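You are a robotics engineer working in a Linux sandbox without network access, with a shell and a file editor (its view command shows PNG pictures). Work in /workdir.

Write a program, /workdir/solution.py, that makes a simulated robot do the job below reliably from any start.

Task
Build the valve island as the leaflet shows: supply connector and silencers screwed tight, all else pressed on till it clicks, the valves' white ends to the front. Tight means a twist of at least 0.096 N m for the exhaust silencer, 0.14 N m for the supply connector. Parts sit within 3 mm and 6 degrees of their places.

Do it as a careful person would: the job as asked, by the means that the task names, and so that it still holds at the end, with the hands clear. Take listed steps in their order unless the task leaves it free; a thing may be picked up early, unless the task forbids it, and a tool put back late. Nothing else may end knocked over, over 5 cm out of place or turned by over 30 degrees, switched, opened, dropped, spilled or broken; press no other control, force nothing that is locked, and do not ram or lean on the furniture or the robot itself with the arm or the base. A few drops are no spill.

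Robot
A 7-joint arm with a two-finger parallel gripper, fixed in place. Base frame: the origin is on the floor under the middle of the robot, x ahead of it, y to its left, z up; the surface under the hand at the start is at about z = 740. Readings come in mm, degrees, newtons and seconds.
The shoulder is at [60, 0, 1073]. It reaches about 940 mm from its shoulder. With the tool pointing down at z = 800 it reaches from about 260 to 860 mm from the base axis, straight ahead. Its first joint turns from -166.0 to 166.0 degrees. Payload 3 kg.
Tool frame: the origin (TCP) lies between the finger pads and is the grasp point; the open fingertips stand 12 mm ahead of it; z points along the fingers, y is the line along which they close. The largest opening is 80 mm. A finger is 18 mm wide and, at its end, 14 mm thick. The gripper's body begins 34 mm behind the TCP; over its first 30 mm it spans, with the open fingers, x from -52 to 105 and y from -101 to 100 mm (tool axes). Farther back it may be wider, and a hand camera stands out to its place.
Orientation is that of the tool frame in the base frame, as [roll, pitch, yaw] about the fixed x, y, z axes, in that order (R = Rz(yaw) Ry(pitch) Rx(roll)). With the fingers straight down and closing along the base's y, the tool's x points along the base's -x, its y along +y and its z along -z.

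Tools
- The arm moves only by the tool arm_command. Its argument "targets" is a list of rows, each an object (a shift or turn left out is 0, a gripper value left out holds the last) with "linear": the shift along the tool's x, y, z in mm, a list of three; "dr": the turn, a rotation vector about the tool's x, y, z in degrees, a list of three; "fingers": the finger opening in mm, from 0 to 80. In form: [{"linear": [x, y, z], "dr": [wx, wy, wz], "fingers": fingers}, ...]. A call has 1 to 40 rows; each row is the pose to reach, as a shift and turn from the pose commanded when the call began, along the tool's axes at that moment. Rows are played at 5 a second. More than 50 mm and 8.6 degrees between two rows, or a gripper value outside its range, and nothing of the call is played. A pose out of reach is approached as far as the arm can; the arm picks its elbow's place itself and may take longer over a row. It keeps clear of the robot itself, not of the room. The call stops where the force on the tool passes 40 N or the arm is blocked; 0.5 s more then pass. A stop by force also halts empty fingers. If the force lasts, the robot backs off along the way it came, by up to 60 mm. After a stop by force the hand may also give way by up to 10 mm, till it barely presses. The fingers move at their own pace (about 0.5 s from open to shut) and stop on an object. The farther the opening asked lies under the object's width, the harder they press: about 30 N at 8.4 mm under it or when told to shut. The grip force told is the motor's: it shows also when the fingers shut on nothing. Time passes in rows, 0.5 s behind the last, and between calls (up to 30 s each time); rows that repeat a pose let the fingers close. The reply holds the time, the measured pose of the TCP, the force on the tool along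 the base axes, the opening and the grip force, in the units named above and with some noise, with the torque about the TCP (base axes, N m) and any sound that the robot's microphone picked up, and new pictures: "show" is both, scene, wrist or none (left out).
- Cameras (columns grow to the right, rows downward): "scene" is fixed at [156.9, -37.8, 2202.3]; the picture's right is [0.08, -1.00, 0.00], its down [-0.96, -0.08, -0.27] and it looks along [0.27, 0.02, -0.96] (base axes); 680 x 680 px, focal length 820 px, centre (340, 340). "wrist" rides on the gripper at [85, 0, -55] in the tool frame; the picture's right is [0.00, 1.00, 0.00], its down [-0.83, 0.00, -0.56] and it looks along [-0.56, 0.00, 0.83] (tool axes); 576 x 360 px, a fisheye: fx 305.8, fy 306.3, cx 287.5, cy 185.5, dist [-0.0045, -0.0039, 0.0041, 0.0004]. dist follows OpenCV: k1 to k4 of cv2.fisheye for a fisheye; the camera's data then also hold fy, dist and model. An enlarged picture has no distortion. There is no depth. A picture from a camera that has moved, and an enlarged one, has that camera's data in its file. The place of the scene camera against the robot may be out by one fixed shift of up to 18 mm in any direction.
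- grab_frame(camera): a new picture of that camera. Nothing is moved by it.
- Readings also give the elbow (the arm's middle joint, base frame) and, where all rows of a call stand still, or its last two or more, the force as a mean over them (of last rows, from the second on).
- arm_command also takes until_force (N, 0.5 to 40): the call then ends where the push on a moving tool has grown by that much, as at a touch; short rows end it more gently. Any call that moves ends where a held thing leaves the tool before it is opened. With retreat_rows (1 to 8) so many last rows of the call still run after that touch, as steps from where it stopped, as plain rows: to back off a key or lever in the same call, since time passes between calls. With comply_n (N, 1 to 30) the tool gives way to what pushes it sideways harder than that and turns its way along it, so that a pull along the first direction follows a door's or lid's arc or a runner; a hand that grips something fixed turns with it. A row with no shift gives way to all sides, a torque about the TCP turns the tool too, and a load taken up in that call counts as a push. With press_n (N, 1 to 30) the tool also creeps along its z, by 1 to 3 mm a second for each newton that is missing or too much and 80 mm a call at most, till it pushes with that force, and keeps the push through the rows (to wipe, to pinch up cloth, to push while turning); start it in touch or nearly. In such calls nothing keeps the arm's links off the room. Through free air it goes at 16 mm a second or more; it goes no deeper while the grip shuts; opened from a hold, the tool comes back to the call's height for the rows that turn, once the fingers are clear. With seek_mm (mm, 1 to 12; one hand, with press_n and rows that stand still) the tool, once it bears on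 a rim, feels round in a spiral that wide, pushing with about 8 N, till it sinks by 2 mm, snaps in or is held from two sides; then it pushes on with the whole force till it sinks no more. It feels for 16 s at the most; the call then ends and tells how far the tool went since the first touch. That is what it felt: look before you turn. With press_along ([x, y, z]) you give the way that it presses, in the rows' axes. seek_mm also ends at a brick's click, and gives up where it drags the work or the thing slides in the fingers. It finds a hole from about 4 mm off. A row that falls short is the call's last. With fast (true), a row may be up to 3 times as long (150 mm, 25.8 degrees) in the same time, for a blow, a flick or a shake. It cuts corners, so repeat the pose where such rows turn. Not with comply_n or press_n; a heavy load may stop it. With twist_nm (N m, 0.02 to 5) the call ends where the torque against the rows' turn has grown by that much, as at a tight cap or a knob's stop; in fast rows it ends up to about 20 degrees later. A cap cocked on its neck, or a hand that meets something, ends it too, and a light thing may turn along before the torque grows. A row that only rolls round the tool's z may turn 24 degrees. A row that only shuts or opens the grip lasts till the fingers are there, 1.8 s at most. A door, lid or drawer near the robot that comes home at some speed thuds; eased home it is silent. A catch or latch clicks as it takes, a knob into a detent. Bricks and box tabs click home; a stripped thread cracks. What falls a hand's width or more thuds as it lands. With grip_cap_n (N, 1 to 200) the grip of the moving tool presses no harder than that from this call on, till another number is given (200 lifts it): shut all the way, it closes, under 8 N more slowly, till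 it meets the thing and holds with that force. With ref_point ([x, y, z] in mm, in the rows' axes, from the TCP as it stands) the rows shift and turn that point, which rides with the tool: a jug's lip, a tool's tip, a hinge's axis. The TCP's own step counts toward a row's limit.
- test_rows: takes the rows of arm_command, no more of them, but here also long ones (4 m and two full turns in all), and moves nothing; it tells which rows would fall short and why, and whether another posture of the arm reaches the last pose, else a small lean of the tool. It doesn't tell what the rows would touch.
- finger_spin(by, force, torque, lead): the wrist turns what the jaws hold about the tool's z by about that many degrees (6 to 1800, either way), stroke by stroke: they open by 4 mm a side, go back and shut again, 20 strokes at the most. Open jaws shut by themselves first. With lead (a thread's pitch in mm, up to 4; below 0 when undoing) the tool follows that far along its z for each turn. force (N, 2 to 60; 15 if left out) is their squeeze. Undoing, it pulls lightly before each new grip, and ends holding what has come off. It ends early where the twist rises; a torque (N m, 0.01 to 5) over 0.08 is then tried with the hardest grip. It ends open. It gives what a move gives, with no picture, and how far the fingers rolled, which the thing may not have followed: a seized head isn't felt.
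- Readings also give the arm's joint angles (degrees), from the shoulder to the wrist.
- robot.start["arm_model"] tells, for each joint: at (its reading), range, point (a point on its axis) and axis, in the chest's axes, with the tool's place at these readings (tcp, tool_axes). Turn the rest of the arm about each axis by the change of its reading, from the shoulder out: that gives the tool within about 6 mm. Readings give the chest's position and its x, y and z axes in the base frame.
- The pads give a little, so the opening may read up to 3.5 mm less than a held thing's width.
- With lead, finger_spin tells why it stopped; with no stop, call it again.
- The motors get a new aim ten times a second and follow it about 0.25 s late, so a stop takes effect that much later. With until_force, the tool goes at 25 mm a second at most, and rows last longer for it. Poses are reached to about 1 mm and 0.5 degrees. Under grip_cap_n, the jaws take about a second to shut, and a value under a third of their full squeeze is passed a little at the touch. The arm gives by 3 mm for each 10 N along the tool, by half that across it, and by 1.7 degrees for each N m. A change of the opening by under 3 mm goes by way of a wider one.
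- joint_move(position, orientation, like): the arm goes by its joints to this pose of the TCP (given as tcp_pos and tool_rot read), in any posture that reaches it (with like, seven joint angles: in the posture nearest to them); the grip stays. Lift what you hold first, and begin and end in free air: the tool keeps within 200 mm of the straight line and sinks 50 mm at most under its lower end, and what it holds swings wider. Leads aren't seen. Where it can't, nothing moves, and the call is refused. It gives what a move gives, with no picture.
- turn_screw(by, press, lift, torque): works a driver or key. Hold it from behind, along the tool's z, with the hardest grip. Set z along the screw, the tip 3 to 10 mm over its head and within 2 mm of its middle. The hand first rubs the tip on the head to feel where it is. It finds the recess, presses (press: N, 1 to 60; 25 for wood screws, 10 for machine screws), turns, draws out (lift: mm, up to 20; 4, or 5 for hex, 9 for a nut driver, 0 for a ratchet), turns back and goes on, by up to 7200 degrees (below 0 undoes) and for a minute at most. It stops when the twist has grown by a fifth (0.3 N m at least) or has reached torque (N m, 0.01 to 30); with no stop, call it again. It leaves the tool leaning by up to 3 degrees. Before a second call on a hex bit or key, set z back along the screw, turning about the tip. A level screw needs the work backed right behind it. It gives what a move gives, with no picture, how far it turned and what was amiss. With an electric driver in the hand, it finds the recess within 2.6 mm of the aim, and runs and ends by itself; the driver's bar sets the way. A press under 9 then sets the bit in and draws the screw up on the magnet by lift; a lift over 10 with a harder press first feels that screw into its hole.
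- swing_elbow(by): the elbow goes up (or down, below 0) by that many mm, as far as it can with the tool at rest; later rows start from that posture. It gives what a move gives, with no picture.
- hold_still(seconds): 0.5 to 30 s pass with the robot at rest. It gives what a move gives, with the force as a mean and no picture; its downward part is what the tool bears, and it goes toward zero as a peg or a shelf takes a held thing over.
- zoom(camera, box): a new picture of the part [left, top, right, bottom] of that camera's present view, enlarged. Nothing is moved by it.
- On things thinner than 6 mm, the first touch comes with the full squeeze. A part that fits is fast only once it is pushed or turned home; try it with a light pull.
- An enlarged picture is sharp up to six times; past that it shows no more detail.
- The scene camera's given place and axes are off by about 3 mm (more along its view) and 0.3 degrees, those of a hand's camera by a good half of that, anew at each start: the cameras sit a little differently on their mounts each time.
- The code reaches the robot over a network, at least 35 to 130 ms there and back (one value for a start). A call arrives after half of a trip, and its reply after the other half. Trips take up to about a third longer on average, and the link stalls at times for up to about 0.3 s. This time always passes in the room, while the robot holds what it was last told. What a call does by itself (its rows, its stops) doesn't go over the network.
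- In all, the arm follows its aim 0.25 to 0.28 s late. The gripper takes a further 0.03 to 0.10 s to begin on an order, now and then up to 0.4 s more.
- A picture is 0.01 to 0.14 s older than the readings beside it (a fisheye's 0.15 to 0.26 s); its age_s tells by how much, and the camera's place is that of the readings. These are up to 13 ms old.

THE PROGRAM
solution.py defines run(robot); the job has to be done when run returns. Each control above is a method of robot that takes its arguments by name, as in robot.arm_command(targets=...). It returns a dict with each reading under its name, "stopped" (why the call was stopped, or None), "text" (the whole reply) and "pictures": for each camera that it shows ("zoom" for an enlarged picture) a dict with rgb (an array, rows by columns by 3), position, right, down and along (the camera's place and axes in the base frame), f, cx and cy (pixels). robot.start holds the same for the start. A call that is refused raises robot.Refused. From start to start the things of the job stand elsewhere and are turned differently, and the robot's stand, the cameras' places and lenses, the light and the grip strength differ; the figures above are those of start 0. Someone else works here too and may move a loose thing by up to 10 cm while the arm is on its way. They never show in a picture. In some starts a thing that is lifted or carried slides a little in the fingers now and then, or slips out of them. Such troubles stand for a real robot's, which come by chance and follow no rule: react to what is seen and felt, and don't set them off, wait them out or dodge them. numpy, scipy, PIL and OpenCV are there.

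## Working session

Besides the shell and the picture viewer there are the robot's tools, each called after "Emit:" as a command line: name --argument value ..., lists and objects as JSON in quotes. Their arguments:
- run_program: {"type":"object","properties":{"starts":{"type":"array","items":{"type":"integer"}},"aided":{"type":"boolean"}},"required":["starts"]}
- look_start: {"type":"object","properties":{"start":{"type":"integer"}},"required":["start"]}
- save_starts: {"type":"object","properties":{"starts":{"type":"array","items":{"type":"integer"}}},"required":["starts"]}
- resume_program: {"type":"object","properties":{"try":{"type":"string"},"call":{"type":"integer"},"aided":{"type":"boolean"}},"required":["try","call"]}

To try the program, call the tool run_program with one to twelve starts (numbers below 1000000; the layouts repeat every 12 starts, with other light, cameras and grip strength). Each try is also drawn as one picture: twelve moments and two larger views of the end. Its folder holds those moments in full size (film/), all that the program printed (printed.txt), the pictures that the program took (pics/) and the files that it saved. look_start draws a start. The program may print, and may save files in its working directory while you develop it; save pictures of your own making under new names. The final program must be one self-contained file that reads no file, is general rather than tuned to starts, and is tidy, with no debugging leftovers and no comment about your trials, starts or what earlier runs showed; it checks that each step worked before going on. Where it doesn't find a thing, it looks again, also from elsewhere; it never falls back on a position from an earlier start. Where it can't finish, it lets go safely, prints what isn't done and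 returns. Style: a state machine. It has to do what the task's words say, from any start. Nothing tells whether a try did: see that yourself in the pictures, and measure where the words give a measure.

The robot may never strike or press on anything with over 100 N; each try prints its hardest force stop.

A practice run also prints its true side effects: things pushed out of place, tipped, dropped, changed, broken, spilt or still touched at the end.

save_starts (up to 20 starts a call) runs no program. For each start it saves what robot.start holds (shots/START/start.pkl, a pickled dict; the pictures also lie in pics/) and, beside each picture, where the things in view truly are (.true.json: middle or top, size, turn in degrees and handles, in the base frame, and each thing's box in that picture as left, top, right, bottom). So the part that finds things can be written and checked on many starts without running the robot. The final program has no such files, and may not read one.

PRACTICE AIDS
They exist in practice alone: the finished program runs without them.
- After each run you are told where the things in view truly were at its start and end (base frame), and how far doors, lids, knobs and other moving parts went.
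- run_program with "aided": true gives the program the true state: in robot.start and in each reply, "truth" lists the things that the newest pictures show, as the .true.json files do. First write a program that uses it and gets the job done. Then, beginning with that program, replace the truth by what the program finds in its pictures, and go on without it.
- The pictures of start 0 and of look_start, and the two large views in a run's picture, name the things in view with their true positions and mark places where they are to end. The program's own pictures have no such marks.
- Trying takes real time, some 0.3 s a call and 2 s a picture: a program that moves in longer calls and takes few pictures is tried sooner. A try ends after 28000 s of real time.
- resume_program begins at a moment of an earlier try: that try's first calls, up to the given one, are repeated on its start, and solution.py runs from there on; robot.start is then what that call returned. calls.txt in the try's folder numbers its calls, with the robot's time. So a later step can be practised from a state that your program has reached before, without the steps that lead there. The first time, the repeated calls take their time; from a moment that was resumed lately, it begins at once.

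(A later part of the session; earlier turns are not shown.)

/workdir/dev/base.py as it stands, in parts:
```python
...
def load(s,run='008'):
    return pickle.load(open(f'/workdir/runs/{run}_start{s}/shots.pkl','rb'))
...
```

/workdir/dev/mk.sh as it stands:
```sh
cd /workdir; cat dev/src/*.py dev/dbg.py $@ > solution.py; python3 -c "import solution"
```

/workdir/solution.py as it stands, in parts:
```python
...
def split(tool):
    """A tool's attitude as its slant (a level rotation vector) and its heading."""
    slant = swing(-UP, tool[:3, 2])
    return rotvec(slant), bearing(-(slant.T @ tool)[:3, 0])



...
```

```bash
cd /workdir; sed -n 260,489p dev/src/80_job.py; cat dev/dbg.py; cat dev/e10.py; cat dev/sum.sh dev/lg.sh
```

```text
        arm, stroke = self.arm, drag_stroke(self.room, self.thing)
        if stroke and self.travel(shift(z=35) @ stroke[0], 0):
            start, way = stroke
            if self.lower(start, (16, 6), 3):
                arm.move(shift(z=-6) @ start, 1.2, until_force=3)
            if arm.stopped:
                touch = arm.pose
                arm.play([shift(*way * share - 2 * UP) @ touch for share in np.linspace(0, 1, 15)], until_force=16)
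                self.thing.pose = shift(*(arm.pose - touch)[:2, 3] * (1 if self.thing.kind.boxy else 0.7)) @ self.thing.pose
            self.rise(35)
        return self.next_step

    def pick(self):
        arm, room, thing, plan = self.arm, self.room, self.thing, self.plan
        thing.failures += 1
        tool = thing.pose @ plan.grip.hold
        if not self.travel(shift(*way_out(tool) * 40) @ tool, plan.grip.opening):
            self.missed.append(tool)
            return self.recover
        view = self.look(thing.centre, 42)
        if likeness([view], thing) < 0.3:
            return self.examine
        slack = [1, 1, 0.3, 0.3, 0.3, 2 if thing.kind.boxy else 0.01]
        thing.pose, _ = fit_edges(self.close_views + [view] * 2, thing.kind, thing.pose, slack, (1.5, 0.8))
        tool = thing.pose @ plan.grip.hold
        if self.lower(tool, (16, 7, 0), 7) and norm(arm.point - tool[:3, 3]) < 2.5:
            arm.grip(0, 3)
            if self.gripping:
                self.held, self.balks = self.feel_hold(), 0
                room.loose.remove(thing)
                return self.carry if self.rise(14, until_force=15) else self.let_go
            arm.grip(plan.grip.opening, 3)
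        self.missed.append(tool)
        return self.recover

    def feel_hold(self):
        """The part's pose in the fingers, which have centred and squared it, made exact by a picture."""
        tool, kind = self.arm.pose, self.thing.kind
        held = inv(tool) @ self.thing.pose
        centre = moved(held, kind.centre) * [1, 0, 1]
        if self.plan.grip.skew:
            return Thing(kind, held)
        held = shift(*centre) @ swing(held[:3, :3] @ self.plan.grip.hold[:3, 1], [0, 1, 0]) @ placed(held, 0) @ shift(*-kind.centre)
        view = self.look(moved(tool, centre), 36)
        pose, _ = fit_edges([view], kind, tool @ held, [0.5, 0.1, 0.05, 0.2, 0.3, 0.2], (1.5, 0.8, 0.6), pad_frame(tool))
        return Thing(kind, inv(tool) @ pose)

    def follow_slide(self):
        """Follows a part that has slid in the fingers; False if it is gone."""
        if not self.gripping:
            return False
        slide, _ = slide_of(self.look(self.in_hand.centre, 40), self.in_hand)
        if slide >= 2:
            self.held.pose = inv(self.arm.pose) @ shift(*-slide * way_out(self.arm.pose)) @ self.in_hand.pose
        return True

    def carry(self):
        above = shift(z=55 if self.plan.seated else 30) @ self.plan.goal @ inv(self.held.pose)
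        if not self.travel(above) or not self.gripping:
            return self.recover
        if not self.plan.seated:
            return self.set_down
        return self.screw if self.held.kind.twist else self.press

    def line_up(self):
        """Brings the part down to just over its seat; False if it is lost or twice touched something on the way."""
        heights = self.held.kind.entry - self.step.foot[2] + np.array([20, 12, 6, 2])
        self.arm.heard = ''
        for _ in range(2):
            if not self.follow_slide():
                return False
            if self.lower(self.plan.goal @ inv(self.held.pose), heights, 6) or 'snap' in self.arm.heard:
                return self.gripping
            self.rise(30, until_force=15)
        return False

    def sink(self, depth, force):
        """Goes straight down till the part stands this far over its goal or the push has grown to the force."""
        self.arm.move(shift(z=depth) @ self.plan.goal @ inv(self.held.pose), 1.2, until_force=force)

    def feel_in(self, force):
        self.arm.play([self.arm.pose] * 2, press_n=force, seek_mm=3, press_along=(-self.arm.pose[2, :3]).tolist())

    def press(self):
        arm = self.arm
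        if not self.line_up():
            return self.recover
        if 'snap' not in arm.heard:
            self.sink(-4, 12)
        if 'snap' not in arm.heard and self.gripping:
            self.feel_in(18)
        if 'snap' not in arm.heard:
            return self.recover
        self.release()
        return self.confirm

    def screw(self):
        arm, kind = self.arm, self.held.kind
        if not self.line_up():
            return self.recover
        self.sink(1, 5)
        if self.short > 7.5:
            self.feel_in(8)
        if self.short > 7.5 or not self.gripping:
            return self.recover
        for _ in range(7):
            arm.note(self.robot.finger_spin(by=360, force=15, torque=kind.twist, lead=THREAD))
            if arm.stopped:
                break
        if 'torque' not in arm.stopped:
            return self.unscrew
        self.held = None
        arm.grip(self.plan.grip.width + 16)
        self.rise(35)
        return self.confirm

    def unscrew(self):
        """Takes a part out again that did not go home."""
        arm, kind = self.arm, self.step.kind
        self.held = None
        self.travel(self.plan.goal @ shift(z=30) @ self.plan.grip.hold, self.plan.grip.width + 16)
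        self.lower(self.plan.goal @ self.plan.grip.hold, (12, 3), 7)
        arm.note(self.robot.finger_spin(by=-1800, force=30, torque=2 * kind.twist, lead=-THREAD))
        arm.grip(self.plan.grip.width + 16)
        self.rise(35)
        self.thing = Thing(kind, shift(z=6) @ self.seat)
        return self.search

    def set_down(self):
        if self.lower(self.plan.goal @ inv(self.held.pose), (14, 6), 4):
            self.sink(-20, 3)
        self.thing = self.in_hand
        self.release()
        self.room.loose.append(self.thing)
        self.step.tries += 1
        return self.examine if self.step.tries < self.TRIES else self.next_step

    # -- after a mishap

    def recover(self):
        """Backs off. A part that is still held goes to a free spot; one that is lost is looked for."""
        if not self.held:
            self.rise(40)
            return self.next_step
        self.balks += 1
        if not self.gripping or self.balks > 3 or not self.rise(30, until_force=15):
            return self.let_go
        grip = replace(self.plan.grip, cost=0, hold=inv(self.held.pose))
        for rests in ([turn()], ON_A_SIDE):
            for plan in cheapest(relays(self.room, self.in_hand, [grip], rests), 10):
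                if self.arm.reaches([shift(z=rise) @ plan.goal @ grip.hold for rise in (40, 0)]):
                    self.plan = plan
                    return self.carry
        return self.let_go

    def let_go(self):
        """Opens the fingers where they are, but not before what they hold rests on something."""
        arm = self.arm
        if self.gripping and arm.force[2] < 2:
            arm.move(shift(z=self.room.table - 8 - self.in_hand.lowest) @ arm.pose, 3, until_force=4)
        self.thing, self.held = self.in_hand, None
        arm.grip(self.plan.grip.width + 6, 3)
        self.rise(40)
        return self.search

    # -- checking

    def seen_seated(self, views, step):
        """Whether the pictures show the step's part in its place."""
        seat = self.room.manifold @ shift(*step.foot)
        starts = [seat @ turn(z=spin) for spin in ((0, 20, 40) if step.kind.twist else (0,))]
        slack = [1, 1, 1, 1, 1, 8 if step.kind.twist else 1]
        pose, support = max((fit_edges(views, step.kind, start, slack, (2.5, 1.5, 0.8)) for start in starts),
                            key=lambda fit: fit[1])
        score = 0.6 * likeness(views, Thing(step.kind, pose)) + 0.6 * support
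        return norm(pose[:3, 3] - seat[:3, 3]) < 2.2 and score > 0.35

    def confirm(self):
        step = self.step
        step.thing = Thing(step.kind, self.seat)
        self.room.fitted.append(step.thing)
        self.arm.grip(60)
        step.done = self.seen_seated([self.look(step.thing.centre, 42)], step)
        return self.next_step

    def feel_top(self):
        """Where there is doubt of a part, presses on it with the shut fingers, which also tells its height."""
        arm, step = self.arm, self.step
        tools = [tool_at(moved(self.seat, [0, 0, step.kind.height + 12]), bearing(self.seat[:3, 0]) + heading)
                 for heading in (0, 90)]
        around = self.room.obstacles(step.thing.centre, step.thing)
        tool = max(tools, key=lambda tool: clearance(hand(shift(z=-2) @ tool, 0), around))
        self.travel(shift(z=30) @ tool, 0)
        touched = not self.lower(tool, (14, 5), 4) or not arm.move(shift(z=-8) @ tool, 1.2, until_force=3 if step.kind.twist else 12)
        over = arm.point[2] - tool[2, 3]
        self.rise(35)
        step.done = abs(over) < 2.2
        if step.done:
            return self.next_step
        self.room.fitted.remove(step.thing)
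        self.thing, step.thing = step.thing, None
        return self.unscrew if touched and step.kind.twist else self.search

    def inspect(self):
        """Looks along the whole island; a part that is not seen in its place is felt."""
        manifold, views = self.room.manifold, []
        heading = bearing(manifold[:3, 0])
        self.inspections += 1
        if self.inspections == 1:
            for side in (120, 50, -50, -120):
                point = moved(manifold, [0, side, 15])
                self.travel(aimed(point, heading, 14, 210), 80)
                views.append(self.look(point, 110))
            for step in self.steps:
                if step.done:
                    nearest = sorted(views, key=lambda view: norm(view.eye - step.thing.centre))[:2]
                    step.done = self.seen_seated(nearest, step)
            return self.next_step
        self.overlook(manifold[:3, 3], heading, 25, 330)
        return None

    def give_up(self):
        if self.held:
            self.let_go()
        self.rise(60)
        return None


def run(robot):
    Job(robot).run()


# ================= development logging
import pickle, time
_S = dict(shots=[], t=0.0, truth=None, state='', job=None)
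_S['hook'] = None
def _f(a, n=1): return np.round(np.asarray(a, float), n).tolist()
def _log(*a): print(f"{_S['t']:6.0f}", *a)
def _true(kind, point):
    c = [t for t in (_S['truth'] or []) if t['name'] == kind.name]
    return min(c, key=lambda t: norm(np.array(t['centre']) - point)) if c else None
def _err(th):
    t = _true(th.kind, th.centre)
    if not t: return ''
    sy = th.kind.symmetry
    dy = (bearing(th.pose[:3, 0]) - t['yaw'] - 90 + sy / 2) % sy - sy / 2 if th.kind.boxy else 0
    return f"err{_f(th.centre - t['centre'])} dyaw {dy:.1f} tilt {th.tilt:.1f}/{t['tilt']}"
class _Robot:
    def __init__(s, r): s._r = r; s.start = r.start; s.Refused = r.Refused
    def __getattr__(s, n):
        f = getattr(s._r, n)
        def g(**k):
            if _S['hook']: _S['hook'](n, k)
            rep = f(**k)
            if _S.pop('fake', None): rep = dict(rep, stopped='left the tool (test)')
            pass; _S['t'] = rep.get('time_s', _S['t']); j = _S['job']
            if n == 'zoom':
                _S['truth'] = rep.get('truth'); p = dict(rep['pictures']['zoom']); p['rgb'] = cv2.imencode('.png', p['rgb'])[1]
                _S['shots'].append(dict(tag=_S['state'], pic=p, tool=j.arm.pose.copy(), gap=j.arm.gap, truth=rep.get('truth'), t=_S['t'], mount=j.mount,
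                    kind=j.step and j.step.kind.name, held=j.held and j.held.pose, thing=j.thing and j.thing.pose, hold=j.plan and j.plan.grip.hold, M=j.room and j.room.manifold, table=j.table_colour))
            elif n == 'test_rows':
                if 'would fall short' in rep: _log('   short:', rep['would fall short'][:90])
            elif rep.get('stopped') or rep.get('heard') or n == 'finger_spin' or 'seek_mm' in k or 'press_n' in k or n == 'joint_move':
                _log('   >', n[:4], {a: b for a, b in k.items() if a not in ('targets', 'press_along')}, '|', (rep.get('stopped') or '')[:110], '|', rep.get('heard', ''), '| p', rep['tcp_pos'], 'F', rep['wrist_force'], 'T', rep['torque'], 'gap', rep['finger_gap'], rep.get('fingers rolled', ''))
            return rep
        return g
def _wrap(name, after=None, state=True):
    f = getattr(Job, name)
    def g(j, *a, **k):
        if state: _S['state'] = name
        c = time.process_time(); r = f(j, *a, **k)
        extra = after(j, r, *a) if after else ''
        if extra is not None: _log(name, '->', getattr(r, '__name__', r if isinstance(r, bool) else ''), f'({time.process_time() - c:.1f}s #{len(_S["shots"])})', extra)
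        return r
    g.__name__ = name
    setattr(Job, name, g)
def _inM(j, p): return _f(moved(inv(j.room.manifold), p))
def _off(j):
    e = inv(j.plan.goal) @ j.arm.pose @ j.held.pose; M = j.room.manifold[:3, :3].T @ j.plan.goal[:3, :3]
    return f"off {_f(M @ e[:3, 3], 2)} rot {_f(M @ rotvec(e))} F {_f(j.arm.force)} gap {j.arm.gap}"
def _heldtxt(j, th):
    return f"held c{_f(th.centre, 2)} r{_f(rotvec(th.pose @ j.plan.grip.hold))} s{th.score:.2f}"
for _n in ('find_manifold', 'survey', 'search', 'pick', 'carry', 'press', 'screw', 'set_down', 'let_go', 'recover', 'unscrew', 'feel_top', 'drag', 'give_up'): _wrap(_n)
_wrap('read_mark', lambda j, r: f'tilt {j.thing.tilt:.0f} {_err(j.thing)}' if j.thing.tilt > 10 or j.step.tries > 1 else None)
_wrap('inspect', lambda j, r: ''.join('+' if s.done else 'N' for s in j.steps))
_wrap('calibrate', lambda j, r: f"M {_f(j.room.manifold[:3, 3], 2)} {bearing(j.room.manifold[:3, 0]):.2f} mount {_f((inv(MOUNT) @ j.mount)[:3, 3], 2)}")
_wrap('take_stock', lambda j, r: ' '.join(f"{t.kind.name[:4]}{t.score:.2f}" for t in j.room.loose) + f" n={len(j.room.loose)}")
_wrap('next_step', lambda j, r: j.step and f"=== {j.step.kind.name} {j.step.place} try {j.step.tries} J{_f(j.arm.joints, 0)}")
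_wrap('confirm', lambda j, r: f"done {j.step.done} {_err(j.step.thing)}")
_wrap('examine', lambda j, r: f"{_inM(j, j.thing.centre)} tilt {j.thing.tilt:.0f} s{j.thing.score:.2f} {_err(j.thing)} loose {len(j.room.loose)}")
def _plan(j, r):
    p = j.plan
    if r.__name__ != 'pick': return ''
    a, b = j.thing.pose @ p.grip.hold, p.goal @ p.grip.hold
    return f"cost {p.cost:.1f} seated {p.seated} w {p.grip.width} open {p.grip.opening} rel {p.release} at {_f(p.grip.hold[:3, 3])} lean {angle(p.grip.hold[:3, 2], -UP):.0f} roll {roll(a):.0f}/{roll(b):.0f} reach {reach(a):.0f}/{reach(b):.0f}"
_wrap('choose_grip', _plan)
def _slide(j):
    t = _true(j.held.kind, j.in_hand.centre)
    return f"true-in-tool {_f(moved(inv(j.arm.pose), t['centre']))} tilt {t['tilt']}" if t else ''
def _fh(j, r):
    _S['h0'] = r.pose.copy(); h = j.held; j.held = r; t = _slide(j); j.held = h
    return f"{_heldtxt(j, r)} {t} gap {j.arm.gap}"
_wrap('feel_hold', _fh, False)
_wrap('follow_slide', lambda j, r: f"{'same' if np.allclose(j.held.pose, _S['h0']) else 'SLID'} {_heldtxt(j, j.held)} {_slide(j)} ownTilt {j.in_hand.tilt:.0f} gap {j.arm.gap}", False)
for _n in ('line_up', 'sink', 'feel_in'): _wrap(_n, lambda j, r, *a: _off(j), False)
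def run(robot):
    t0 = time.time(); j = Job(_Robot(robot)); _S['job'] = j
    try: j.run()
    finally:
        pickle.dump(_S['shots'], open('shots.pkl', 'wb'))
        print('\n' * 3 + ' ' * 2900); print('real', round(time.time() - t0), 'sim', round(_S['t']), 'done', sum(s.done for s in j.steps), 'tries', [s.tries for s in j.steps])

import random
_run0 = run
def run(robot):
    random.seed(str(robot.start['tcp_pos']) + str(robot.start['wrist_force']) + SEED)
    seen = []
    def hook(n, k):
        j = _S['job']
        if n == 'arm_command' and _S['state'] == 'carry' and j.held and not any(j.held is h for h in seen):
            seen.append(j.held); T = k['targets']
            if random.random() < P_DROP and len(T) > 6:
                a = random.randrange(0, len(T) - 4)
                for i, row in enumerate(T):
                    if i >= a: row['fingers'] = min(80, j.arm.gap + 8) if i < a + 3 else 0
                k['targets'] = T[:a + 3] + [dict(T[a + 2], fingers=0)] * 4; _S['fake'] = 1
                _log('DROP at row', a, 'of', len(T))
    _S['hook'] = hook
    _run0(robot)
SEED, P_DROP = 'b', 0.25
python3 dev/st.py $1 "${2:-FAULT|INSP|noplan|DROP|recov|let_go|search|unscr|NOT|SLID}" | sed -E 's/ r[0-9.]+ \[/ [/g; s/\.0//g; s/\[RELAY w([0-9]+)[^l]*l([0-9]+)\]/R\1l\2/g; s/\[w([0-9]+)[^l]*l([0-9]+)\]/S\1l\2/g; s/recover[0-9]+ let_go[0-9]+/lost/g; s/search[0-9]+/srch/g; s/DROP[0-9]+ lost srch/D/g' | tr '\n' '|' | sed "s/|$1/\n$1/g; s/|  */|/g"
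# usage: lg.sh run from to
awk -v a=$2 -v b=$3 '$1+0>=a && $1+0<=b' runs/$1/printed.txt | grep -v '^ *$' | sed 's/stopped in row/row/; s/the force on the tool changed by as much as was aske*d*/touch/; s/, /,/g; s/  */ /g; s/ -> /->/' | uniq -f1 | cut -c1-${4:-230}
```

```bash
cd /workdir; grep -h "calibrate" runs/018_*/printed.txt | cut -c1-140; python3 - <<'E'
import pickle,glob,numpy as np
from scipy.spatial.transform import Rotation as R
for f in sorted(glob.glob('shots/*/start.pkl'))[:24]:
    s=pickle.load(open(f,'rb')); p=s['pictures']['wrist']
    T=R.from_euler('xyz',s['tool_rot'],degrees=True).as_matrix()
    print(f.split('/')[1], np.round(T.T@(np.array(p['position'])-s['tcp_pos']),1), np.round(T.T@np.array(p['along']),3), round(p['f'],1), p['cx'],p['cy'], p['rgb'].shape, np.round(s['chest position'],0), round(s['tcp_pos'][2]))
E
sed -i "s/' ' \* 2900/' ' * 1400/" dev/dbg.py; sh dev/mk.sh; tail -3 solution.py
```

```text
    20 survey -> calibrate (1.0s #9) 
    48 calibrate -> take_stock (1.7s #14) M [585.98, -10.14, 770.3] 0.07 mount [0.4, 2.3, -0.64]
    21 survey -> calibrate (1.0s #9) 
    50 calibrate -> take_stock (1.9s #14) M [586.12, 39.73, 770.4] -0.04 mount [0.22, 1.43, -1.08]
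    19 survey -> calibrate (1.0s #9) 
    47 calibrate -> take_stock (1.6s #14) M [492.11, 478.12, 770.4] 45.00 mount [-0.71, 0.81, 0.43]
    19 survey -> calibrate (1.0s #9) 
    46 calibrate -> take_stock (1.8s #14) M [527.65, 442.56, 770.4] 44.92 mount [1.56, -1.15, 2.14]
    21 survey -> calibrate (1.0s #9) 
    50 calibrate -> take_stock (1.8s #14) M [586.12, -10.07, 770.3] 0.15 mount [-0.28, -0.08, -0.63]
    20 survey -> calibrate (1.0s #9) 
    47 calibrate -> take_stock (1.7s #14) M [586.25, -59.93, 770.4] -0.01 mount [0.54, 0.27, 0.4]
    21 survey -> calibrate (1.2s #9) 
    51 calibrate -> take_stock (1.9s #14) M [456.82, 442.43, 770.3] 44.97 mount [0.91, -1.77, -1.01]
    20 survey -> calibrate (1.1s #9) 
    49 calibrate -> take_stock (1.8s #14) M [527.64, 442.91, 770.3] 45.02 mount [-0.15, -0.59, 0.18]
    21 survey -> calibrate (1.0s #9) 
    49 calibrate -> take_stock (1.7s #14) M [491.97, 407.36, 770.3] 44.98 mount [-0.01, 1.0, 0.33]
    21 survey -> calibrate (1.1s #9) 
    50 calibrate -> take_stock (1.8s #14) M [562.66, 408.09, 770.4] 44.90 mount [-0.34, -0.31, -0.75]
    20 survey -> calibrate (1.0s #9) 
    48 calibrate -> take_stock (1.8s #14) M [491.97, 478.54, 770.3] 45.25 mount [0.27, -0.75, -0.22]
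    20 survey -> calibrate (1.0s #9) 
    48 calibrate -> take_stock (1.9s #14) M [421.57, 478.11, 770.5] 44.97 mount [-0.26, 0.11, -2.08]
0 [ 86.4   0.9 -55.7] [-0.562  0.002  0.827] 305.8 287.5 185.5 (360, 576, 3) [   0.    0. 1073.] 1075
1 [ 83.5   0.1 -55.9] [-0.562 -0.     0.827] 305.8 287.5 185.5 (360, 576, 3) [  -0.    0. 1073.] 1026
10 [ 86.3   0.3 -55.5] [-0.562 -0.     0.827] 305.8 287.5 185.5 (360, 576, 3) [   0.    0. 1073.] 1077
11 [ 83.6   0.2 -55.4] [-0.563  0.001  0.827] 305.8 287.5 185.5 (360, 576, 3) [  -0.   -0. 1073.] 1074
2 [ 84.   -0.4 -55.7] [-0.562 -0.001  0.827] 305.8 287.5 185.5 (360, 576, 3) [   0.   -0. 1073.] 1034
3 [ 85.3   1.7 -56. ] [-0.562 -0.001  0.827] 305.8 287.5 185.5 (360, 576, 3) [   0.   -0. 1073.] 1064
4 [ 83.6  -1.4 -56.2] [-0.564 -0.     0.826] 305.8 287.5 185.5 (360, 576, 3) [   0.   -0. 1073.] 995
5 [ 85.1  -1.9 -55.7] [-0.563 -0.001  0.826] 305.8 287.5 185.5 (360, 576, 3) [  -0.   -0. 1073.] 1040
6 [ 83.8  -0.6 -55.7] [-0.562  0.001  0.827] 305.8 287.5 185.5 (360, 576, 3) [   0.    0. 1073.] 1004
7 [ 84.7   1.3 -55.7] [-0.561 -0.     0.828] 305.8 287.5 185.5 (360, 576, 3) [  -0.   -0. 1073.] 997
8 [ 83.7  -1.  -55.6] [-0.563 -0.001  0.826] 305.8 287.5 185.5 (360, 576, 3) [   0.    0. 1073.] 1090
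9 [ 86.9   0.1 -56. ] [-0.563 -0.001  0.827] 305.8 287.5 185.5 (360, 576, 3) [   0.   -0. 1073.] 1058
    finally:
        pickle.dump(_S['shots'], open('shots.pkl', 'wb'))
        print('\n' * 3 + ' ' * 1400); print('real', round(time.time() - t0), 'sim', round(_S['t']), 'done', sum(s.done for s in j.steps), 'tries', [s.tries for s in j.steps])
```

Emit:
run_program --starts '[100,101,102,103,104,105,106,107,108,109,110,111]'

```text
start 100: the program ran to its end; ended at 1117 s after 514 calls; force stops 0; side effects: none; picture: runs/019_start100/film.png
truly, at the start (base frame, mm): double valve middle [569.0, 340.0, 764.0], turned -90.0 degrees; single valve middle [569.0, 382.0, 761.0], turned 90.0 degrees; blanking cover middle [498.0, 209.0, 749.0], turned 27.0 degrees; single valve middle [562.0, 208.0, 763.0], turned -16.0 degrees; double valve middle [562.0, 274.0, 764.0], turned 73.0 degrees; solenoid coil middle [377.0, 33.0, 757.0], turned -55.0 degrees; hose fitting middle [675.0, -232.0, 755.0], turned -179.0 degrees; solenoid coil middle [432.0, 307.0, 757.0], turned 60.0 degrees; hose fitting middle [675.0, -98.0, 755.0], turned -179.0 degrees; solenoid coil middle [756.0, 159.0, 757.0], turned 131.0 degrees; hose fitting middle [453.0, 14.0, 755.0], turned -56.0 degrees; solenoid coil middle [695.0, 358.0, 757.0], turned -105.0 degrees; hose fitting middle [386.0, -174.0, 755.0], turned -88.0 degrees; exhaust silencer middle [613.0, -238.0, 771.0], turned -90.0 degrees; exhaust silencer middle [613.0, -298.0, 771.0], turned -90.0 degrees; supply connector middle [735.0, -399.0, 760.0], turned -43.0 degrees
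truly, at the end (base frame, mm): double valve middle [586.0, -78.0, 789.0], turned -90.0 degrees; single valve middle [586.0, -44.0, 786.0], turned -89.0 degrees; blanking cover middle [586.0, -10.0, 779.0], turned -90.0 degrees; single valve middle [586.0, 24.0, 786.0], turned -90.0 degrees; double valve middle [586.0, 58.0, 789.0], turned -90.0 degrees; solenoid coil middle [626.0, 24.0, 787.0], turned -90.0 degrees; hose fitting middle [545.0, -78.0, 776.0], turned -179.0 degrees; solenoid coil middle [626.0, -44.0, 787.0], turned -90.0 degrees; hose fitting middle [545.0, 24.0, 776.0], turned -179.0 degrees; solenoid coil middle [626.0, 58.0, 787.0], turned 90.0 degrees; hose fitting middle [545.0, 58.0, 776.0], turned -73.0 degrees; solenoid coil middle [626.0, -78.0, 787.0], turned -89.0 degrees; hose fitting middle [545.0, -44.0, 776.0], turned -75.0 degrees; exhaust silencer middle [616.0, -132.0, 784.0], turned -82.0 degrees; exhaust silencer middle [558.0, -132.0, 784.0], turned 115.0 degrees; supply connector middle [586.0, 112.0, 780.0], turned 1.0 degrees
 #110) [89.2, -222.6, -14.5] tilt 0 s0.79  loose 1
  1079 choose_grip -> pick (1.6s #110) cost 4.6 seated True w 14 open 30.0 rel 19.5 at [0.0, 0.0, 25.0] lean 0 roll 21/9 reach 579/411
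  1089 feel_hold ->  (0.1s #112) held c[0.13, -0.0, 9.49] r[0.0, 0.1, 0.0] s1.00  gap 12.8
  1090 pick -> carry (0.2s #112) 
  1093 carry -> press (0.0s #112) 
  1093 follow_slide -> True (0.1s #113) same held c[0.13, -0.0, 9.49] r[0.0, 0.1, 0.0] s1.00  ownTilt 0 gap 12.8
  1099 line_up -> True (0.1s #113) off [0.71, 0.6, 12.71] rot [-0.0, 0.2, -0.1] F [0.5, 0.0, -0.7] gap 12.8
  1102    > arm_ {'until_force': 12} |  | snap | p [545.8, -78.1, 785.3] F [0.9, -1.8, 9.0] T [-0.06, 0.0, -0.02] gap 12.8 
  1102 sink ->  (0.0s #113) off [0.39, -0.1, -0.19] rot [-0.0, -0.0, -0.1] F [0.9, -1.8, 9.0] gap 12.8
  1107 press -> confirm (0.1s #113) 
  1108 confirm -> next_step (0.1s #114) done True 
  1114 inspect -> next_step (0.6s #118) ++++++++++++++++
  1116 inspect ->  (0.1s #119) ++++++++++++++++
The valve island is built.



                                                                                                                                                                                                                                                                                                                                                                                                                                                                                                                                                                                                                                                                                                                                                                                                                                                                                                                                                                                                                                                                                                                                                                                                                                                                                                                                                                                                                                                        
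real 1564 sim 1116 done 16 tries [1, 1, 1, 2, 2, 2, 2, 2, 3, 2, 2, 2, 1, 1, 1, 1]

start 101: the program ran to its end; ended at 1117 s after 526 calls; force stops 0; side effects: none; picture: runs/019_start101/film.png
truly, at the start (base frame, mm): double valve middle [569.0, 290.0, 764.0], turned -90.0 degrees; single valve middle [571.0, 391.0, 756.0], turned 77.0 degrees; blanking cover middle [750.0, 244.0, 749.0], turned -137.0 degrees; single valve middle [569.0, 206.0, 761.0], turned -90.0 degrees; double valve middle [586.0, 251.0, 764.0], turned -108.0 degrees; solenoid coil middle [465.0, 256.0, 757.0], turned -120.0 degrees; hose fitting middle [526.0, -500.0, 755.0], turned 176.0 degrees; solenoid coil middle [482.0, -12.0, 757.0], turned 3.0 degrees; hose fitting middle [456.0, -85.0, 755.0], turned 166.0 degrees; solenoid coil middle [697.0, 88.0, 757.0], turned -90.0 degrees; hose fitting middle [771.0, -306.0, 755.0], turned -150.0 degrees; solenoid coil middle [599.0, 157.0, 762.0], turned -90.0 degrees; hose fitting middle [704.0, -384.0, 755.0], turned 33.0 degrees; exhaust silencer middle [617.0, -297.0, 771.0], turned -94.0 degrees; exhaust silencer middle [612.0, -357.0, 771.0], turned -94.0 degrees; supply connector middle [608.0, -417.0, 768.0], turned -94.0 degrees
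truly, at the end (base frame, mm): double valve middle [586.0, -128.0, 789.0], turned -90.0 degrees; single valve middle [586.0, -94.0, 786.0], turned -90.0 degrees; blanking cover middle [586.0, -60.0, 779.0], turned -90.0 degrees; single valve middle [586.0, -26.0, 786.0], turned -90.0 degrees; double valve middle [586.0, 8.0, 789.0], turned -90.0 degrees; solenoid coil middle [626.0, -128.0, 787.0], turned -90.0 degrees; hose fitting middle [545.0, -128.0, 776.0], turned -150.0 degrees; solenoid coil middle [626.0, -26.0, 787.0], turned -90.0 degrees; hose fitting middle [545.0, 8.0, 776.0], turned 166.0 degrees; solenoid coil middle [626.0, 8.0, 787.0], turned -90.0 degrees; hose fitting middle [545.0, -26.0, 776.0], turned 139.0 degrees; solenoid coil middle [626.0, -94.0, 787.0], turned -90.0 degrees; hose fitting middle [545.0, -94.0, 776.0], turned 48.0 degrees; exhaust silencer middle [616.0, -182.0, 784.0], turned -90.0 degrees; exhaust silencer middle [558.0, -182.0, 784.0], turned -69.0 degrees; supply connector middle [586.0, 62.0, 780.0], turned 4.0 degrees
0.4, -440.2, -14.5] tilt 0 s0.73  loose 1
  1081 choose_grip -> pick (1.4s #106) cost 4.6 seated True w 14 open 30.0 rel 19.5 at [0.0, 0.0, 25.0] lean 0 roll 14/15 reach 604/422
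  1090 feel_hold ->  (0.1s #108) held c[-0.74, 0.0, 9.28] r[-0.0, 0.3, -0.0] s1.00  gap 12.9
  1091 pick -> carry (0.1s #108) 
  1096 carry -> press (0.0s #108) 
  1096 follow_slide -> True (0.1s #109) same held c[-0.74, 0.0, 9.28] r[-0.0, 0.3, -0.0] s1.00  ownTilt 1 gap 12.9
  1101 line_up -> True (0.1s #109) off [-0.1, -0.82, 11.73] rot [0.1, 0.0, -0.1] F [-0.7, -0.1, 0.1] gap 12.9
  1104    > arm_ {'until_force': 12} |  | snap | p [544.7, -128.1, 785.1] F [-0.6, 0.8, 5.3] T [0.11, 0.13, -0.02] gap 12.9 
  1104 sink ->  (0.0s #109) off [0.38, -0.06, -0.07] rot [-0.2, -0.2, -0.2] F [-0.6, 0.8, 5.3] gap 12.9
  1108 press -> confirm (0.1s #109) 
  1109 confirm -> next_step (0.1s #110) done True 
  1115 inspect -> next_step (0.6s #114) ++++++++++++++++
  1117 inspect ->  (0.1s #115) ++++++++++++++++
The valve island is built.



                                                                                                                                                                                                                                                                                                                                                                                                                                                                                                                                                                                                                                                                                                                                                                                                                                                                                                                                                                                                                                                                                                                                                                                                                                                                                                                                                                                                                                                        
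real 1491 sim 1117 done 16 tries [1, 1, 1, 3, 3, 2, 3, 2, 2, 2, 2, 2, 2, 2, 1, 1]

start 102: the program ran to its end; ended at 1112 s after 517 calls; force stops 0; side effects: none; picture: runs/019_start102/film.png
truly, at the start (base frame, mm): double valve middle [197.0, 678.0, 764.0], turned -45.0 degrees; single valve middle [116.0, 784.0, 756.0], turned 26.0 degrees; blanking cover middle [104.0, 516.0, 749.0], turned -146.0 degrees; single valve middle [256.0, 619.0, 761.0], turned -45.0 degrees; double valve middle [227.0, 649.0, 764.0], turned 135.0 degrees; solenoid coil middle [323.0, 442.0, 757.0], turned 149.0 degrees; hose fitting middle [664.0, 454.0, 755.0], turned 17.0 degrees; solenoid coil middle [543.0, 557.0, 757.0], turned -69.0 degrees; hose fitting middle [372.0, 380.0, 755.0], turned 149.0 degrees; solenoid coil middle [255.0, 489.0, 757.0], turned 45.0 degrees; hose fitting middle [531.0, 51.0, 755.0], turned -66.0 degrees; solenoid coil middle [502.0, 615.0, 757.0], turned 86.0 degrees; hose fitting middle [506.0, 299.0, 755.0], turned -174.0 degrees; exhaust silencer middle [641.0, 318.0, 771.0], turned -42.0 degrees; exhaust silencer middle [685.0, 277.0, 771.0], turned -42.0 degrees; supply connector middle [791.0, 109.0, 760.0], turned 33.0 degrees
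truly, at the end (base frame, mm): double valve middle [505.0, 395.0, 789.0], turned -45.0 degrees; single valve middle [481.0, 419.0, 786.0], turned -45.0 degrees; blanking cover middle [457.0, 443.0, 779.0], turned -45.0 degrees; single valve middle [433.0, 467.0, 786.0], turned -45.0 degrees; double valve middle [409.0, 491.0, 789.0], turned -45.0 degrees; solenoid coil middle [509.0, 447.0, 787.0], turned 136.0 degrees; hose fitting middle [452.0, 390.0, 776.0], turned 3.0 degrees; solenoid coil middle [437.0, 519.0, 787.0], turned -45.0 degrees; hose fitting middle [380.0, 462.0, 776.0], turned 120.0 degrees; solenoid coil middle [533.0, 423.0, 787.0], turned -45.0 degrees; hose fitting middle [476.0, 366.0, 776.0], turned -50.0 degrees; solenoid coil middle [461.0, 495.0, 787.0], turned -45.0 degrees; hose fitting middle [404.0, 438.0, 776.0], turned 172.0 degrees; exhaust silencer middle [564.0, 378.0, 784.0], turned -41.0 degrees; exhaust silencer middle [523.0, 337.0, 784.0], turned -40.0 degrees; supply connector middle [370.0, 529.0, 780.0], turned 109.0 degrees
-223.4, -329.7, -14.5] tilt 0 s0.82  loose 1
  1073 choose_grip -> pick (1.3s #110) cost 4.6 seated True w 14 open 30.0 rel 19.5 at [0.0, 0.0, 25.0] lean 0 roll 22/4 reach 399/473
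  1082 feel_hold ->  (0.1s #112) held c[0.19, 0.03, 9.86] r[-0.0, 0.3, 0.0] s1.00  gap 12.6
  1084 pick -> carry (0.1s #112) 
  1088 carry -> press (0.0s #112) 
  1088 follow_slide -> True (0.1s #113) same held c[0.19, 0.03, 9.86] r[-0.0, 0.3, 0.0] s1.00  ownTilt 0 gap 12.6
  1094 line_up -> True (0.1s #113) off [-0.25, -1.07, 11.34] rot [-0.4, -0.1, -0.2] F [-0.3, -0.1, 0.2] gap 12.6
  1097    > arm_ {'until_force': 12} |  | snap | p [476.1, 366.3, 786.0] F [0.3, -2.3, 6.4] T [-0.02, -0.02, 0.0] gap 12.6 
  1097 sink ->  (0.0s #113) off [0.49, -0.11, 0.24] rot [0.0, -0.0, -0.2] F [0.3, -2.3, 6.4] gap 12.6
  1101 press -> confirm (0.1s #113) 
  1103 confirm -> next_step (0.1s #114) done True 
  1110 inspect -> next_step (0.6s #118) ++++++++++++++++
  1112 inspect ->  (0.1s #119) ++++++++++++++++
The valve island is built.



                                                                                                                                                                                                                                                                                                                                                                                                                                                                                                                                                                                                                                                                                                                                                                                                                                                                                                                                                                                                                                                                                                                                                                                                                                                                                                                                                                                                                                                        
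real 1499 sim 1112 done 16 tries [1, 1, 1, 2, 2, 2, 2, 2, 2, 3, 2, 2, 1, 1, 1, 1]

start 103: the program ran to its end; ended at 1303 s after 641 calls; force stops 0; side effects: none; picture: runs/019_start103/film.png
truly, at the start (base frame, mm): double valve middle [237.0, 685.0, 764.0], turned -48.0 degrees; single valve middle [209.0, 717.0, 761.0], turned 132.0 degrees; blanking cover middle [334.0, 673.0, 754.0], turned -162.0 degrees; single valve middle [402.0, 400.0, 756.0], turned -31.0 degrees; double valve middle [266.0, 654.0, 764.0], turned 132.0 degrees; solenoid coil middle [330.0, 827.0, 757.0], turned 69.0 degrees; hose fitting middle [825.0, 78.0, 755.0], turned 19.0 degrees; solenoid coil middle [171.0, 489.0, 757.0], turned -134.0 degrees; hose fitting middle [437.0, 440.0, 755.0], turned 51.0 degrees; solenoid coil middle [482.0, 642.0, 757.0], turned 107.0 degrees; hose fitting middle [790.0, 258.0, 755.0], turned -174.0 degrees; solenoid coil middle [242.0, 488.0, 757.0], turned 150.0 degrees; hose fitting middle [683.0, 448.0, 755.0], turned 163.0 degrees; exhaust silencer middle [658.0, 262.0, 771.0], turned -47.0 degrees; exhaust silencer middle [699.0, 218.0, 771.0], turned -47.0 degrees; supply connector middle [787.0, 55.0, 752.0], turned -176.0 degrees
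truly, at the end (base frame, mm): double valve middle [576.0, 395.0, 789.0], turned -45.0 degrees; single valve middle [552.0, 419.0, 786.0], turned -45.0 degrees; blanking cover middle [528.0, 443.0, 779.0], turned -45.0 degrees; single valve middle [503.0, 467.0, 786.0], turned -45.0 degrees; double valve middle [479.0, 491.0, 789.0], turned -45.0 degrees; solenoid coil middle [604.0, 423.0, 787.0], turned -45.0 degrees; hose fitting middle [547.0, 366.0, 776.0], turned 32.0 degrees; solenoid coil middle [580.0, 447.0, 787.0], turned 135.0 degrees; hose fitting middle [450.0, 462.0, 776.0], turned 52.0 degrees; solenoid coil middle [508.0, 519.0, 787.0], turned 135.0 degrees; hose fitting middle [523.0, 390.0, 776.0], turned -175.0 degrees; solenoid coil middle [532.0, 495.0, 787.0], turned 135.0 degrees; hose fitting middle [474.0, 438.0, 776.0], turned 147.0 degrees; exhaust silencer middle [635.0, 378.0, 784.0], turned -39.0 degrees; exhaust silencer middle [594.0, 337.0, 784.0], turned -24.0 degrees; supply connector middle [441.0, 529.0, 780.0], turned -132.0 degrees
] rot [0.1, 0.1, -0.2] F [-0.9, -0.4, 0.9] gap 12.6
  1277    > arm_ {'press_n': 18, 'seek_mm': 3} | stopped in row 2: it sank and bears again, or is held from two sides; the commanded pose is now the measured o | snap | p [546.2, 365.1, 787.4] F [-0.7, -0.4, -0.3] T [-0.02, 0.0, 0.01] gap 12.6 
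  1277 feel_in ->  (0.0s #131) off [-1.16, -0.17, 2.25] rot [-0.1, -0.7, -0.2] F [-2.6, -2.1, 8.1] gap 12.6
  1281 press -> confirm (0.1s #131) 
  1282 confirm -> next_step (0.1s #132) done True 
  1289 inspect -> next_step (0.5s #136) +++++++N++++++++
  1289 next_step -> feel_top (0.0s #136) === double valve station 5 try 3 J[27.0, 44.0, 10.0, 75.0, -10.0, 82.0, -6.0]
  1298    > arm_ {'until_force': 12} | stopped in row 9: the force on the tool changed by as much as was asked; the commanded pose now lies on the ro |  | p [575.7, 394.4, 820.2] F [0.3, -0.1, 0.4] T [0.0, 0.02, -0.02] gap 0.0 
  1299 feel_top -> next_step (0.0s #136) 
  1303 inspect ->  (0.1s #137) ++++++++++++++++
The valve island is built.



                                                                                                                                                                                                                                                                                                                                                                                                                                                                                                                                                                                                                                                                                                                                                                                                                                                                                                                                                                                                                                                                                                                                                                                                                                                                                                                                                                                                                                                        
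real 1760 sim 1303 done 16 tries [3, 1, 1, 3, 3, 3, 3, 3, 2, 2, 3, 3, 2, 2, 1, 1]

start 104: the program ran to its end; ended at 1388 s after 659 calls; force stops 0; side effects: none; picture: runs/019_start104/film.png
truly, at the start (base frame, mm): double valve middle [196.0, 545.0, 764.0], turned -77.0 degrees; single valve middle [194.0, 592.0, 763.0], turned -10.0 degrees; blanking cover middle [628.0, 441.0, 749.0], turned -175.0 degrees; single valve middle [231.0, 438.0, 761.0], turned 41.0 degrees; double valve middle [205.0, 504.0, 764.0], turned 103.0 degrees; solenoid coil middle [63.0, 577.0, 757.0], turned 105.0 degrees; hose fitting middle [672.0, 106.0, 755.0], turned -119.0 degrees; solenoid coil middle [166.0, 678.0, 757.0], turned -170.0 degrees; hose fitting middle [719.0, 104.0, 755.0], turned -80.0 degrees; solenoid coil middle [528.0, 563.0, 757.0], turned -120.0 degrees; hose fitting middle [461.0, 128.0, 755.0], turned 45.0 degrees; solenoid coil middle [395.0, 330.0, 757.0], turned 28.0 degrees; hose fitting middle [565.0, 203.0, 755.0], turned 7.0 degrees; exhaust silencer middle [716.0, 325.0, 771.0], turned -44.0 degrees; exhaust silencer middle [760.0, 283.0, 771.0], turned -44.0 degrees; supply connector middle [803.0, 242.0, 768.0], turned -44.0 degrees
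truly, at the end (base frame, mm): double valve middle [540.0, 359.0, 789.0], turned -45.0 degrees; single valve middle [516.0, 383.0, 786.0], turned -45.0 degrees; blanking cover middle [492.0, 407.0, 779.0], turned -45.0 degrees; single valve middle [468.0, 432.0, 786.0], turned -45.0 degrees; double valve middle [444.0, 456.0, 789.0], turned -45.0 degrees; solenoid coil middle [568.0, 388.0, 787.0], turned -45.0 degrees; hose fitting middle [487.0, 354.0, 776.0], turned -105.0 degrees; solenoid coil middle [544.0, 412.0, 787.0], turned 135.0 degrees; hose fitting middle [511.0, 330.0, 776.0], turned -63.0 degrees; solenoid coil middle [472.0, 484.0, 787.0], turned 135.0 degrees; hose fitting middle [439.0, 403.0, 776.0], turned 47.0 degrees; solenoid coil middle [496.0, 460.0, 787.0], turned -45.0 degrees; hose fitting middle [415.0, 427.0, 776.0], turned 7.0 degrees; exhaust silencer middle [599.0, 342.0, 784.0], turned -176.0 degrees; exhaust silencer middle [558.0, 301.0, 784.0], turned 175.0 degrees; supply connector middle [406.0, 494.0, 780.0], turned -12.0 degrees
] F [-1.3, -0.4, 0.7] T [-0.02, 0.02, -0.03] gap 0.0 
  1360 feel_top -> next_step (0.0s #148) 
  1360 next_step -> feel_top (0.0s #148) === hose fitting station 4 try 2 J[14.0, 29.0, 23.0, 116.0, -18.0, 38.0, -86.0]
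  1369    > arm_ {'until_force': 12} | stopped in row 11: the force on the tool changed by as much as was asked; the commanded pose now lies on the r | snap | p [486.4, 355.1, 803.4] F [-2.1, 0.6, 1.0] T [-0.01, 0.01, 0.01] gap 0.0 
  1371 feel_top -> next_step (0.0s #148) 
  1371 next_step -> feel_top (0.0s #148) === hose fitting station 5 try 2 J[30.0, 23.0, 9.0, 126.0, -6.0, 31.0, -1.0]
  1378    > arm_ {'until_force': 12} | stopped in row 10: the force on the tool changed by as much as was asked; the commanded pose now lies on the r |  | p [511.8, 330.2, 803.4] F [-1.3, -0.4, 1.7] T [-0.03, 0.0, -0.01] gap 0.0 
  1379 feel_top -> next_step (0.0s #148) 
  1386 inspect -> next_step (0.8s #152) ++++++++++++++++
  1388 inspect ->  (0.1s #153) ++++++++++++++++
The valve island is built.



                                                                                                                                                                                                                                                                                                                                                                                                                                                                                                                                                                                                                                                                                                                                                                                                                                                                                                                                                                                                                                                                                                                                                                                                                                                                                                                                                                                                                                                        
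real 1750 sim 1388 done 16 tries [1, 1, 1, 7, 2, 3, 2, 3, 3, 2, 3, 2, 1, 1, 2, 2]

start 105: the program ran to its end; ended at 1188 s after 568 calls; force stops 0; side effects: none; picture: runs/019_start105/film.png
truly, at the start (base frame, mm): double valve middle [350.0, 681.0, 764.0], turned -61.0 degrees; single valve middle [188.0, 699.0, 756.0], turned -127.0 degrees; blanking cover middle [432.0, 660.0, 754.0], turned 86.0 degrees; single valve middle [391.0, 608.0, 761.0], turned -61.0 degrees; double valve middle [371.0, 644.0, 764.0], turned 119.0 degrees; solenoid coil middle [479.0, 365.0, 757.0], turned 82.0 degrees; hose fitting middle [721.0, 340.0, 755.0], turned 105.0 degrees; solenoid coil middle [402.0, 394.0, 757.0], turned -168.0 degrees; hose fitting middle [559.0, 559.0, 755.0], turned 93.0 degrees; solenoid coil middle [318.0, 466.0, 757.0], turned -71.0 degrees; hose fitting middle [720.0, 428.0, 755.0], turned 140.0 degrees; solenoid coil middle [680.0, 478.0, 757.0], turned -78.0 degrees; hose fitting middle [804.0, 329.0, 755.0], turned 106.0 degrees; exhaust silencer middle [646.0, 252.0, 762.0], turned 85.0 degrees; exhaust silencer middle [746.0, 147.0, 771.0], turned -69.0 degrees; supply connector middle [852.0, 32.0, 752.0], turned -23.0 degrees
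truly, at the end (base frame, mm): double valve middle [611.0, 359.0, 789.0], turned -45.0 degrees; single valve middle [587.0, 383.0, 786.0], turned -45.0 degrees; blanking cover middle [563.0, 407.0, 779.0], turned -45.0 degrees; single valve middle [539.0, 431.0, 786.0], turned -45.0 degrees; double valve middle [515.0, 455.0, 789.0], turned -45.0 degrees; solenoid coil middle [543.0, 484.0, 787.0], turned 135.0 degrees; hose fitting middle [558.0, 354.0, 776.0], turned 149.0 degrees; solenoid coil middle [615.0, 412.0, 787.0], turned 135.0 degrees; hose fitting middle [486.0, 426.0, 776.0], turned 65.0 degrees; solenoid coil middle [639.0, 387.0, 787.0], turned -45.0 degrees; hose fitting middle [510.0, 402.0, 776.0], turned 4.0 degrees; solenoid coil middle [567.0, 460.0, 787.0], turned -45.0 degrees; hose fitting middle [582.0, 330.0, 776.0], turned 105.0 degrees; exhaust silencer middle [670.0, 342.0, 784.0], turned -120.0 degrees; exhaust silencer middle [629.0, 301.0, 784.0], turned -53.0 degrees; supply connector middle [477.0, 494.0, 780.0], turned -10.0 degrees
.5] F [0.0, 0.2, 1.1] T [0.0, -0.01, -0.03] gap 0.0 
  1160 feel_top -> next_step (0.0s #117) 
  1160 next_step -> feel_top (0.0s #117) === hose fitting station 4 try 2 J[9.0, 38.0, 27.0, 101.0, -24.0, 46.0, -88.0]
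  1169    > arm_ {'until_force': 12} | stopped in row 11: the force on the tool changed by as much as was asked; the commanded pose now lies on the r | snap | p [558.4, 354.7, 803.5] F [-1.0, -1.2, 2.7] T [-0.02, 0.0, -0.05] gap 0.0 
  1170 feel_top -> next_step (0.0s #117) 
  1170 next_step -> feel_top (0.0s #117) === hose fitting station 5 try 2 J[24.0, 31.0, 12.0, 113.0, -10.0, 37.0, -3.0]
  1177    > arm_ {'until_force': 12} | stopped in row 10: the force on the tool changed by as much as was asked; the commanded pose now lies on the r |  | p [582.1, 330.7, 803.3] F [-1.0, 0.6, 1.6] T [-0.01, 0.0, -0.02] gap 0.0 
  1178 feel_top -> next_step (0.0s #117) 
  1186 inspect -> next_step (0.5s #121) ++++++++++++++++
  1188 inspect ->  (0.1s #122) ++++++++++++++++
The valve island is built.



                                                                                                                                                                                                                                                                                                                                                                                                                                                                                                                                                                                                                                                                                                                                                                                                                                                                                                                                                                                                                                                                                                                                                                                                                                                                                                                                                                                                                                                        
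real 1592 sim 1188 done 16 tries [2, 1, 1, 3, 3, 3, 3, 3, 2, 2, 2, 2, 2, 2, 2, 2]

start 106: the program ran to its end; ended at 1147 s after 542 calls; force stops 0; side effects: none; picture: runs/019_start106/film.png
truly, at the start (base frame, mm): double valve middle [232.0, 714.0, 764.0], turned -45.0 degrees; single valve middle [203.0, 743.0, 761.0], turned 135.0 degrees; blanking cover middle [336.0, 560.0, 752.0], turned -31.0 degrees; single valve middle [292.0, 654.0, 761.0], turned -45.0 degrees; double valve middle [262.0, 684.0, 764.0], turned 135.0 degrees; solenoid coil middle [541.0, 574.0, 757.0], turned -139.0 degrees; hose fitting middle [435.0, 399.0, 755.0], turned 30.0 degrees; solenoid coil middle [369.0, 773.0, 757.0], turned -93.0 degrees; hose fitting middle [594.0, 220.0, 755.0], turned 172.0 degrees; solenoid coil middle [481.0, 697.0, 757.0], turned -65.0 degrees; hose fitting middle [572.0, 171.0, 755.0], turned -117.0 degrees; solenoid coil middle [193.0, 572.0, 757.0], turned 59.0 degrees; hose fitting middle [741.0, 394.0, 755.0], turned 41.0 degrees; exhaust silencer middle [683.0, 358.0, 771.0], turned -45.0 degrees; exhaust silencer middle [725.0, 315.0, 771.0], turned -45.0 degrees; supply connector middle [635.0, 167.0, 760.0], turned 53.0 degrees
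truly, at the end (base frame, mm): double valve middle [540.0, 430.0, 789.0], turned -45.0 degrees; single valve middle [516.0, 454.0, 786.0], turned -45.0 degrees; blanking cover middle [492.0, 478.0, 779.0], turned -45.0 degrees; single valve middle [468.0, 502.0, 786.0], turned -45.0 degrees; double valve middle [444.0, 526.0, 789.0], turned -45.0 degrees; solenoid coil middle [472.0, 555.0, 787.0], turned 135.0 degrees; hose fitting middle [415.0, 497.0, 776.0], turned 13.0 degrees; solenoid coil middle [544.0, 482.0, 787.0], turned -45.0 degrees; hose fitting middle [439.0, 473.0, 776.0], turned 171.0 degrees; solenoid coil middle [496.0, 531.0, 787.0], turned -44.0 degrees; hose fitting middle [511.0, 401.0, 776.0], turned -103.0 degrees; solenoid coil middle [568.0, 458.0, 787.0], turned -45.0 degrees; hose fitting middle [487.0, 425.0, 776.0], turned 29.0 degrees; exhaust silencer middle [599.0, 413.0, 784.0], turned -38.0 degrees; exhaust silencer middle [558.0, 372.0, 784.0], turned -38.0 degrees; supply connector middle [406.0, 564.0, 780.0], turned 96.0 degrees
 gap 12.9
  1127 line_up -> True (0.1s #119) off [-0.49, 0.35, 13.13] rot [0.2, 0.3, 0.3] F [0.6, 0.9, 0.4] gap 12.9
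  1129    > arm_ {'until_force': 12} | stopped in row 9: the force on the tool changed by as much as was asked; the commanded pose now lies on the ro |  | p [511.1, 401.7, 794.6] F [-1.1, 0.1, 1.0] T [0.01, 0.05, 0.02] gap 12.9 
  1129 sink ->  (0.0s #119) off [1.1, 0.58, 8.53] rot [0.1, -0.1, -0.0] F [-1.1, 0.1, 1.0] gap 12.9
  1132    > arm_ {'press_n': 18, 'seek_mm': 3} | stopped in row 2: it sank and bears again, or is held from two sides; the commanded pose is now the measured o | snap | p [510.7, 400.9, 786.5] F [1.2, 0.6, 0.5] T [0.02, -0.03, 0.01] gap 12.9 
  1132 feel_in ->  (0.0s #119) off [0.34, 0.25, 0.44] rot [0.0, -0.3, -0.0] F [-2.2, -1.6, 8.5] gap 12.9
  1136 press -> confirm (0.1s #119) 
  1137 confirm -> next_step (0.1s #120) done True 
  1144 inspect -> next_step (0.7s #124) ++++++++++++++++
  1147 inspect ->  (0.1s #125) ++++++++++++++++
The valve island is built.



                                                                                                                                                                                                                                                                                                                                                                                                                                                                                                                                                                                                                                                                                                                                                                                                                                                                                                                                                                                                                                                                                                                                                                                                                                                                                                                                                                                                                                                        
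real 1545 sim 1147 done 16 tries [1, 1, 1, 2, 2, 2, 3, 2, 2, 2, 3, 2, 1, 1, 1, 1]

start 107: the program ran to its end; ended at 1051 s after 527 calls; force stops 0; side effects: none; picture: runs/019_start107/film.png
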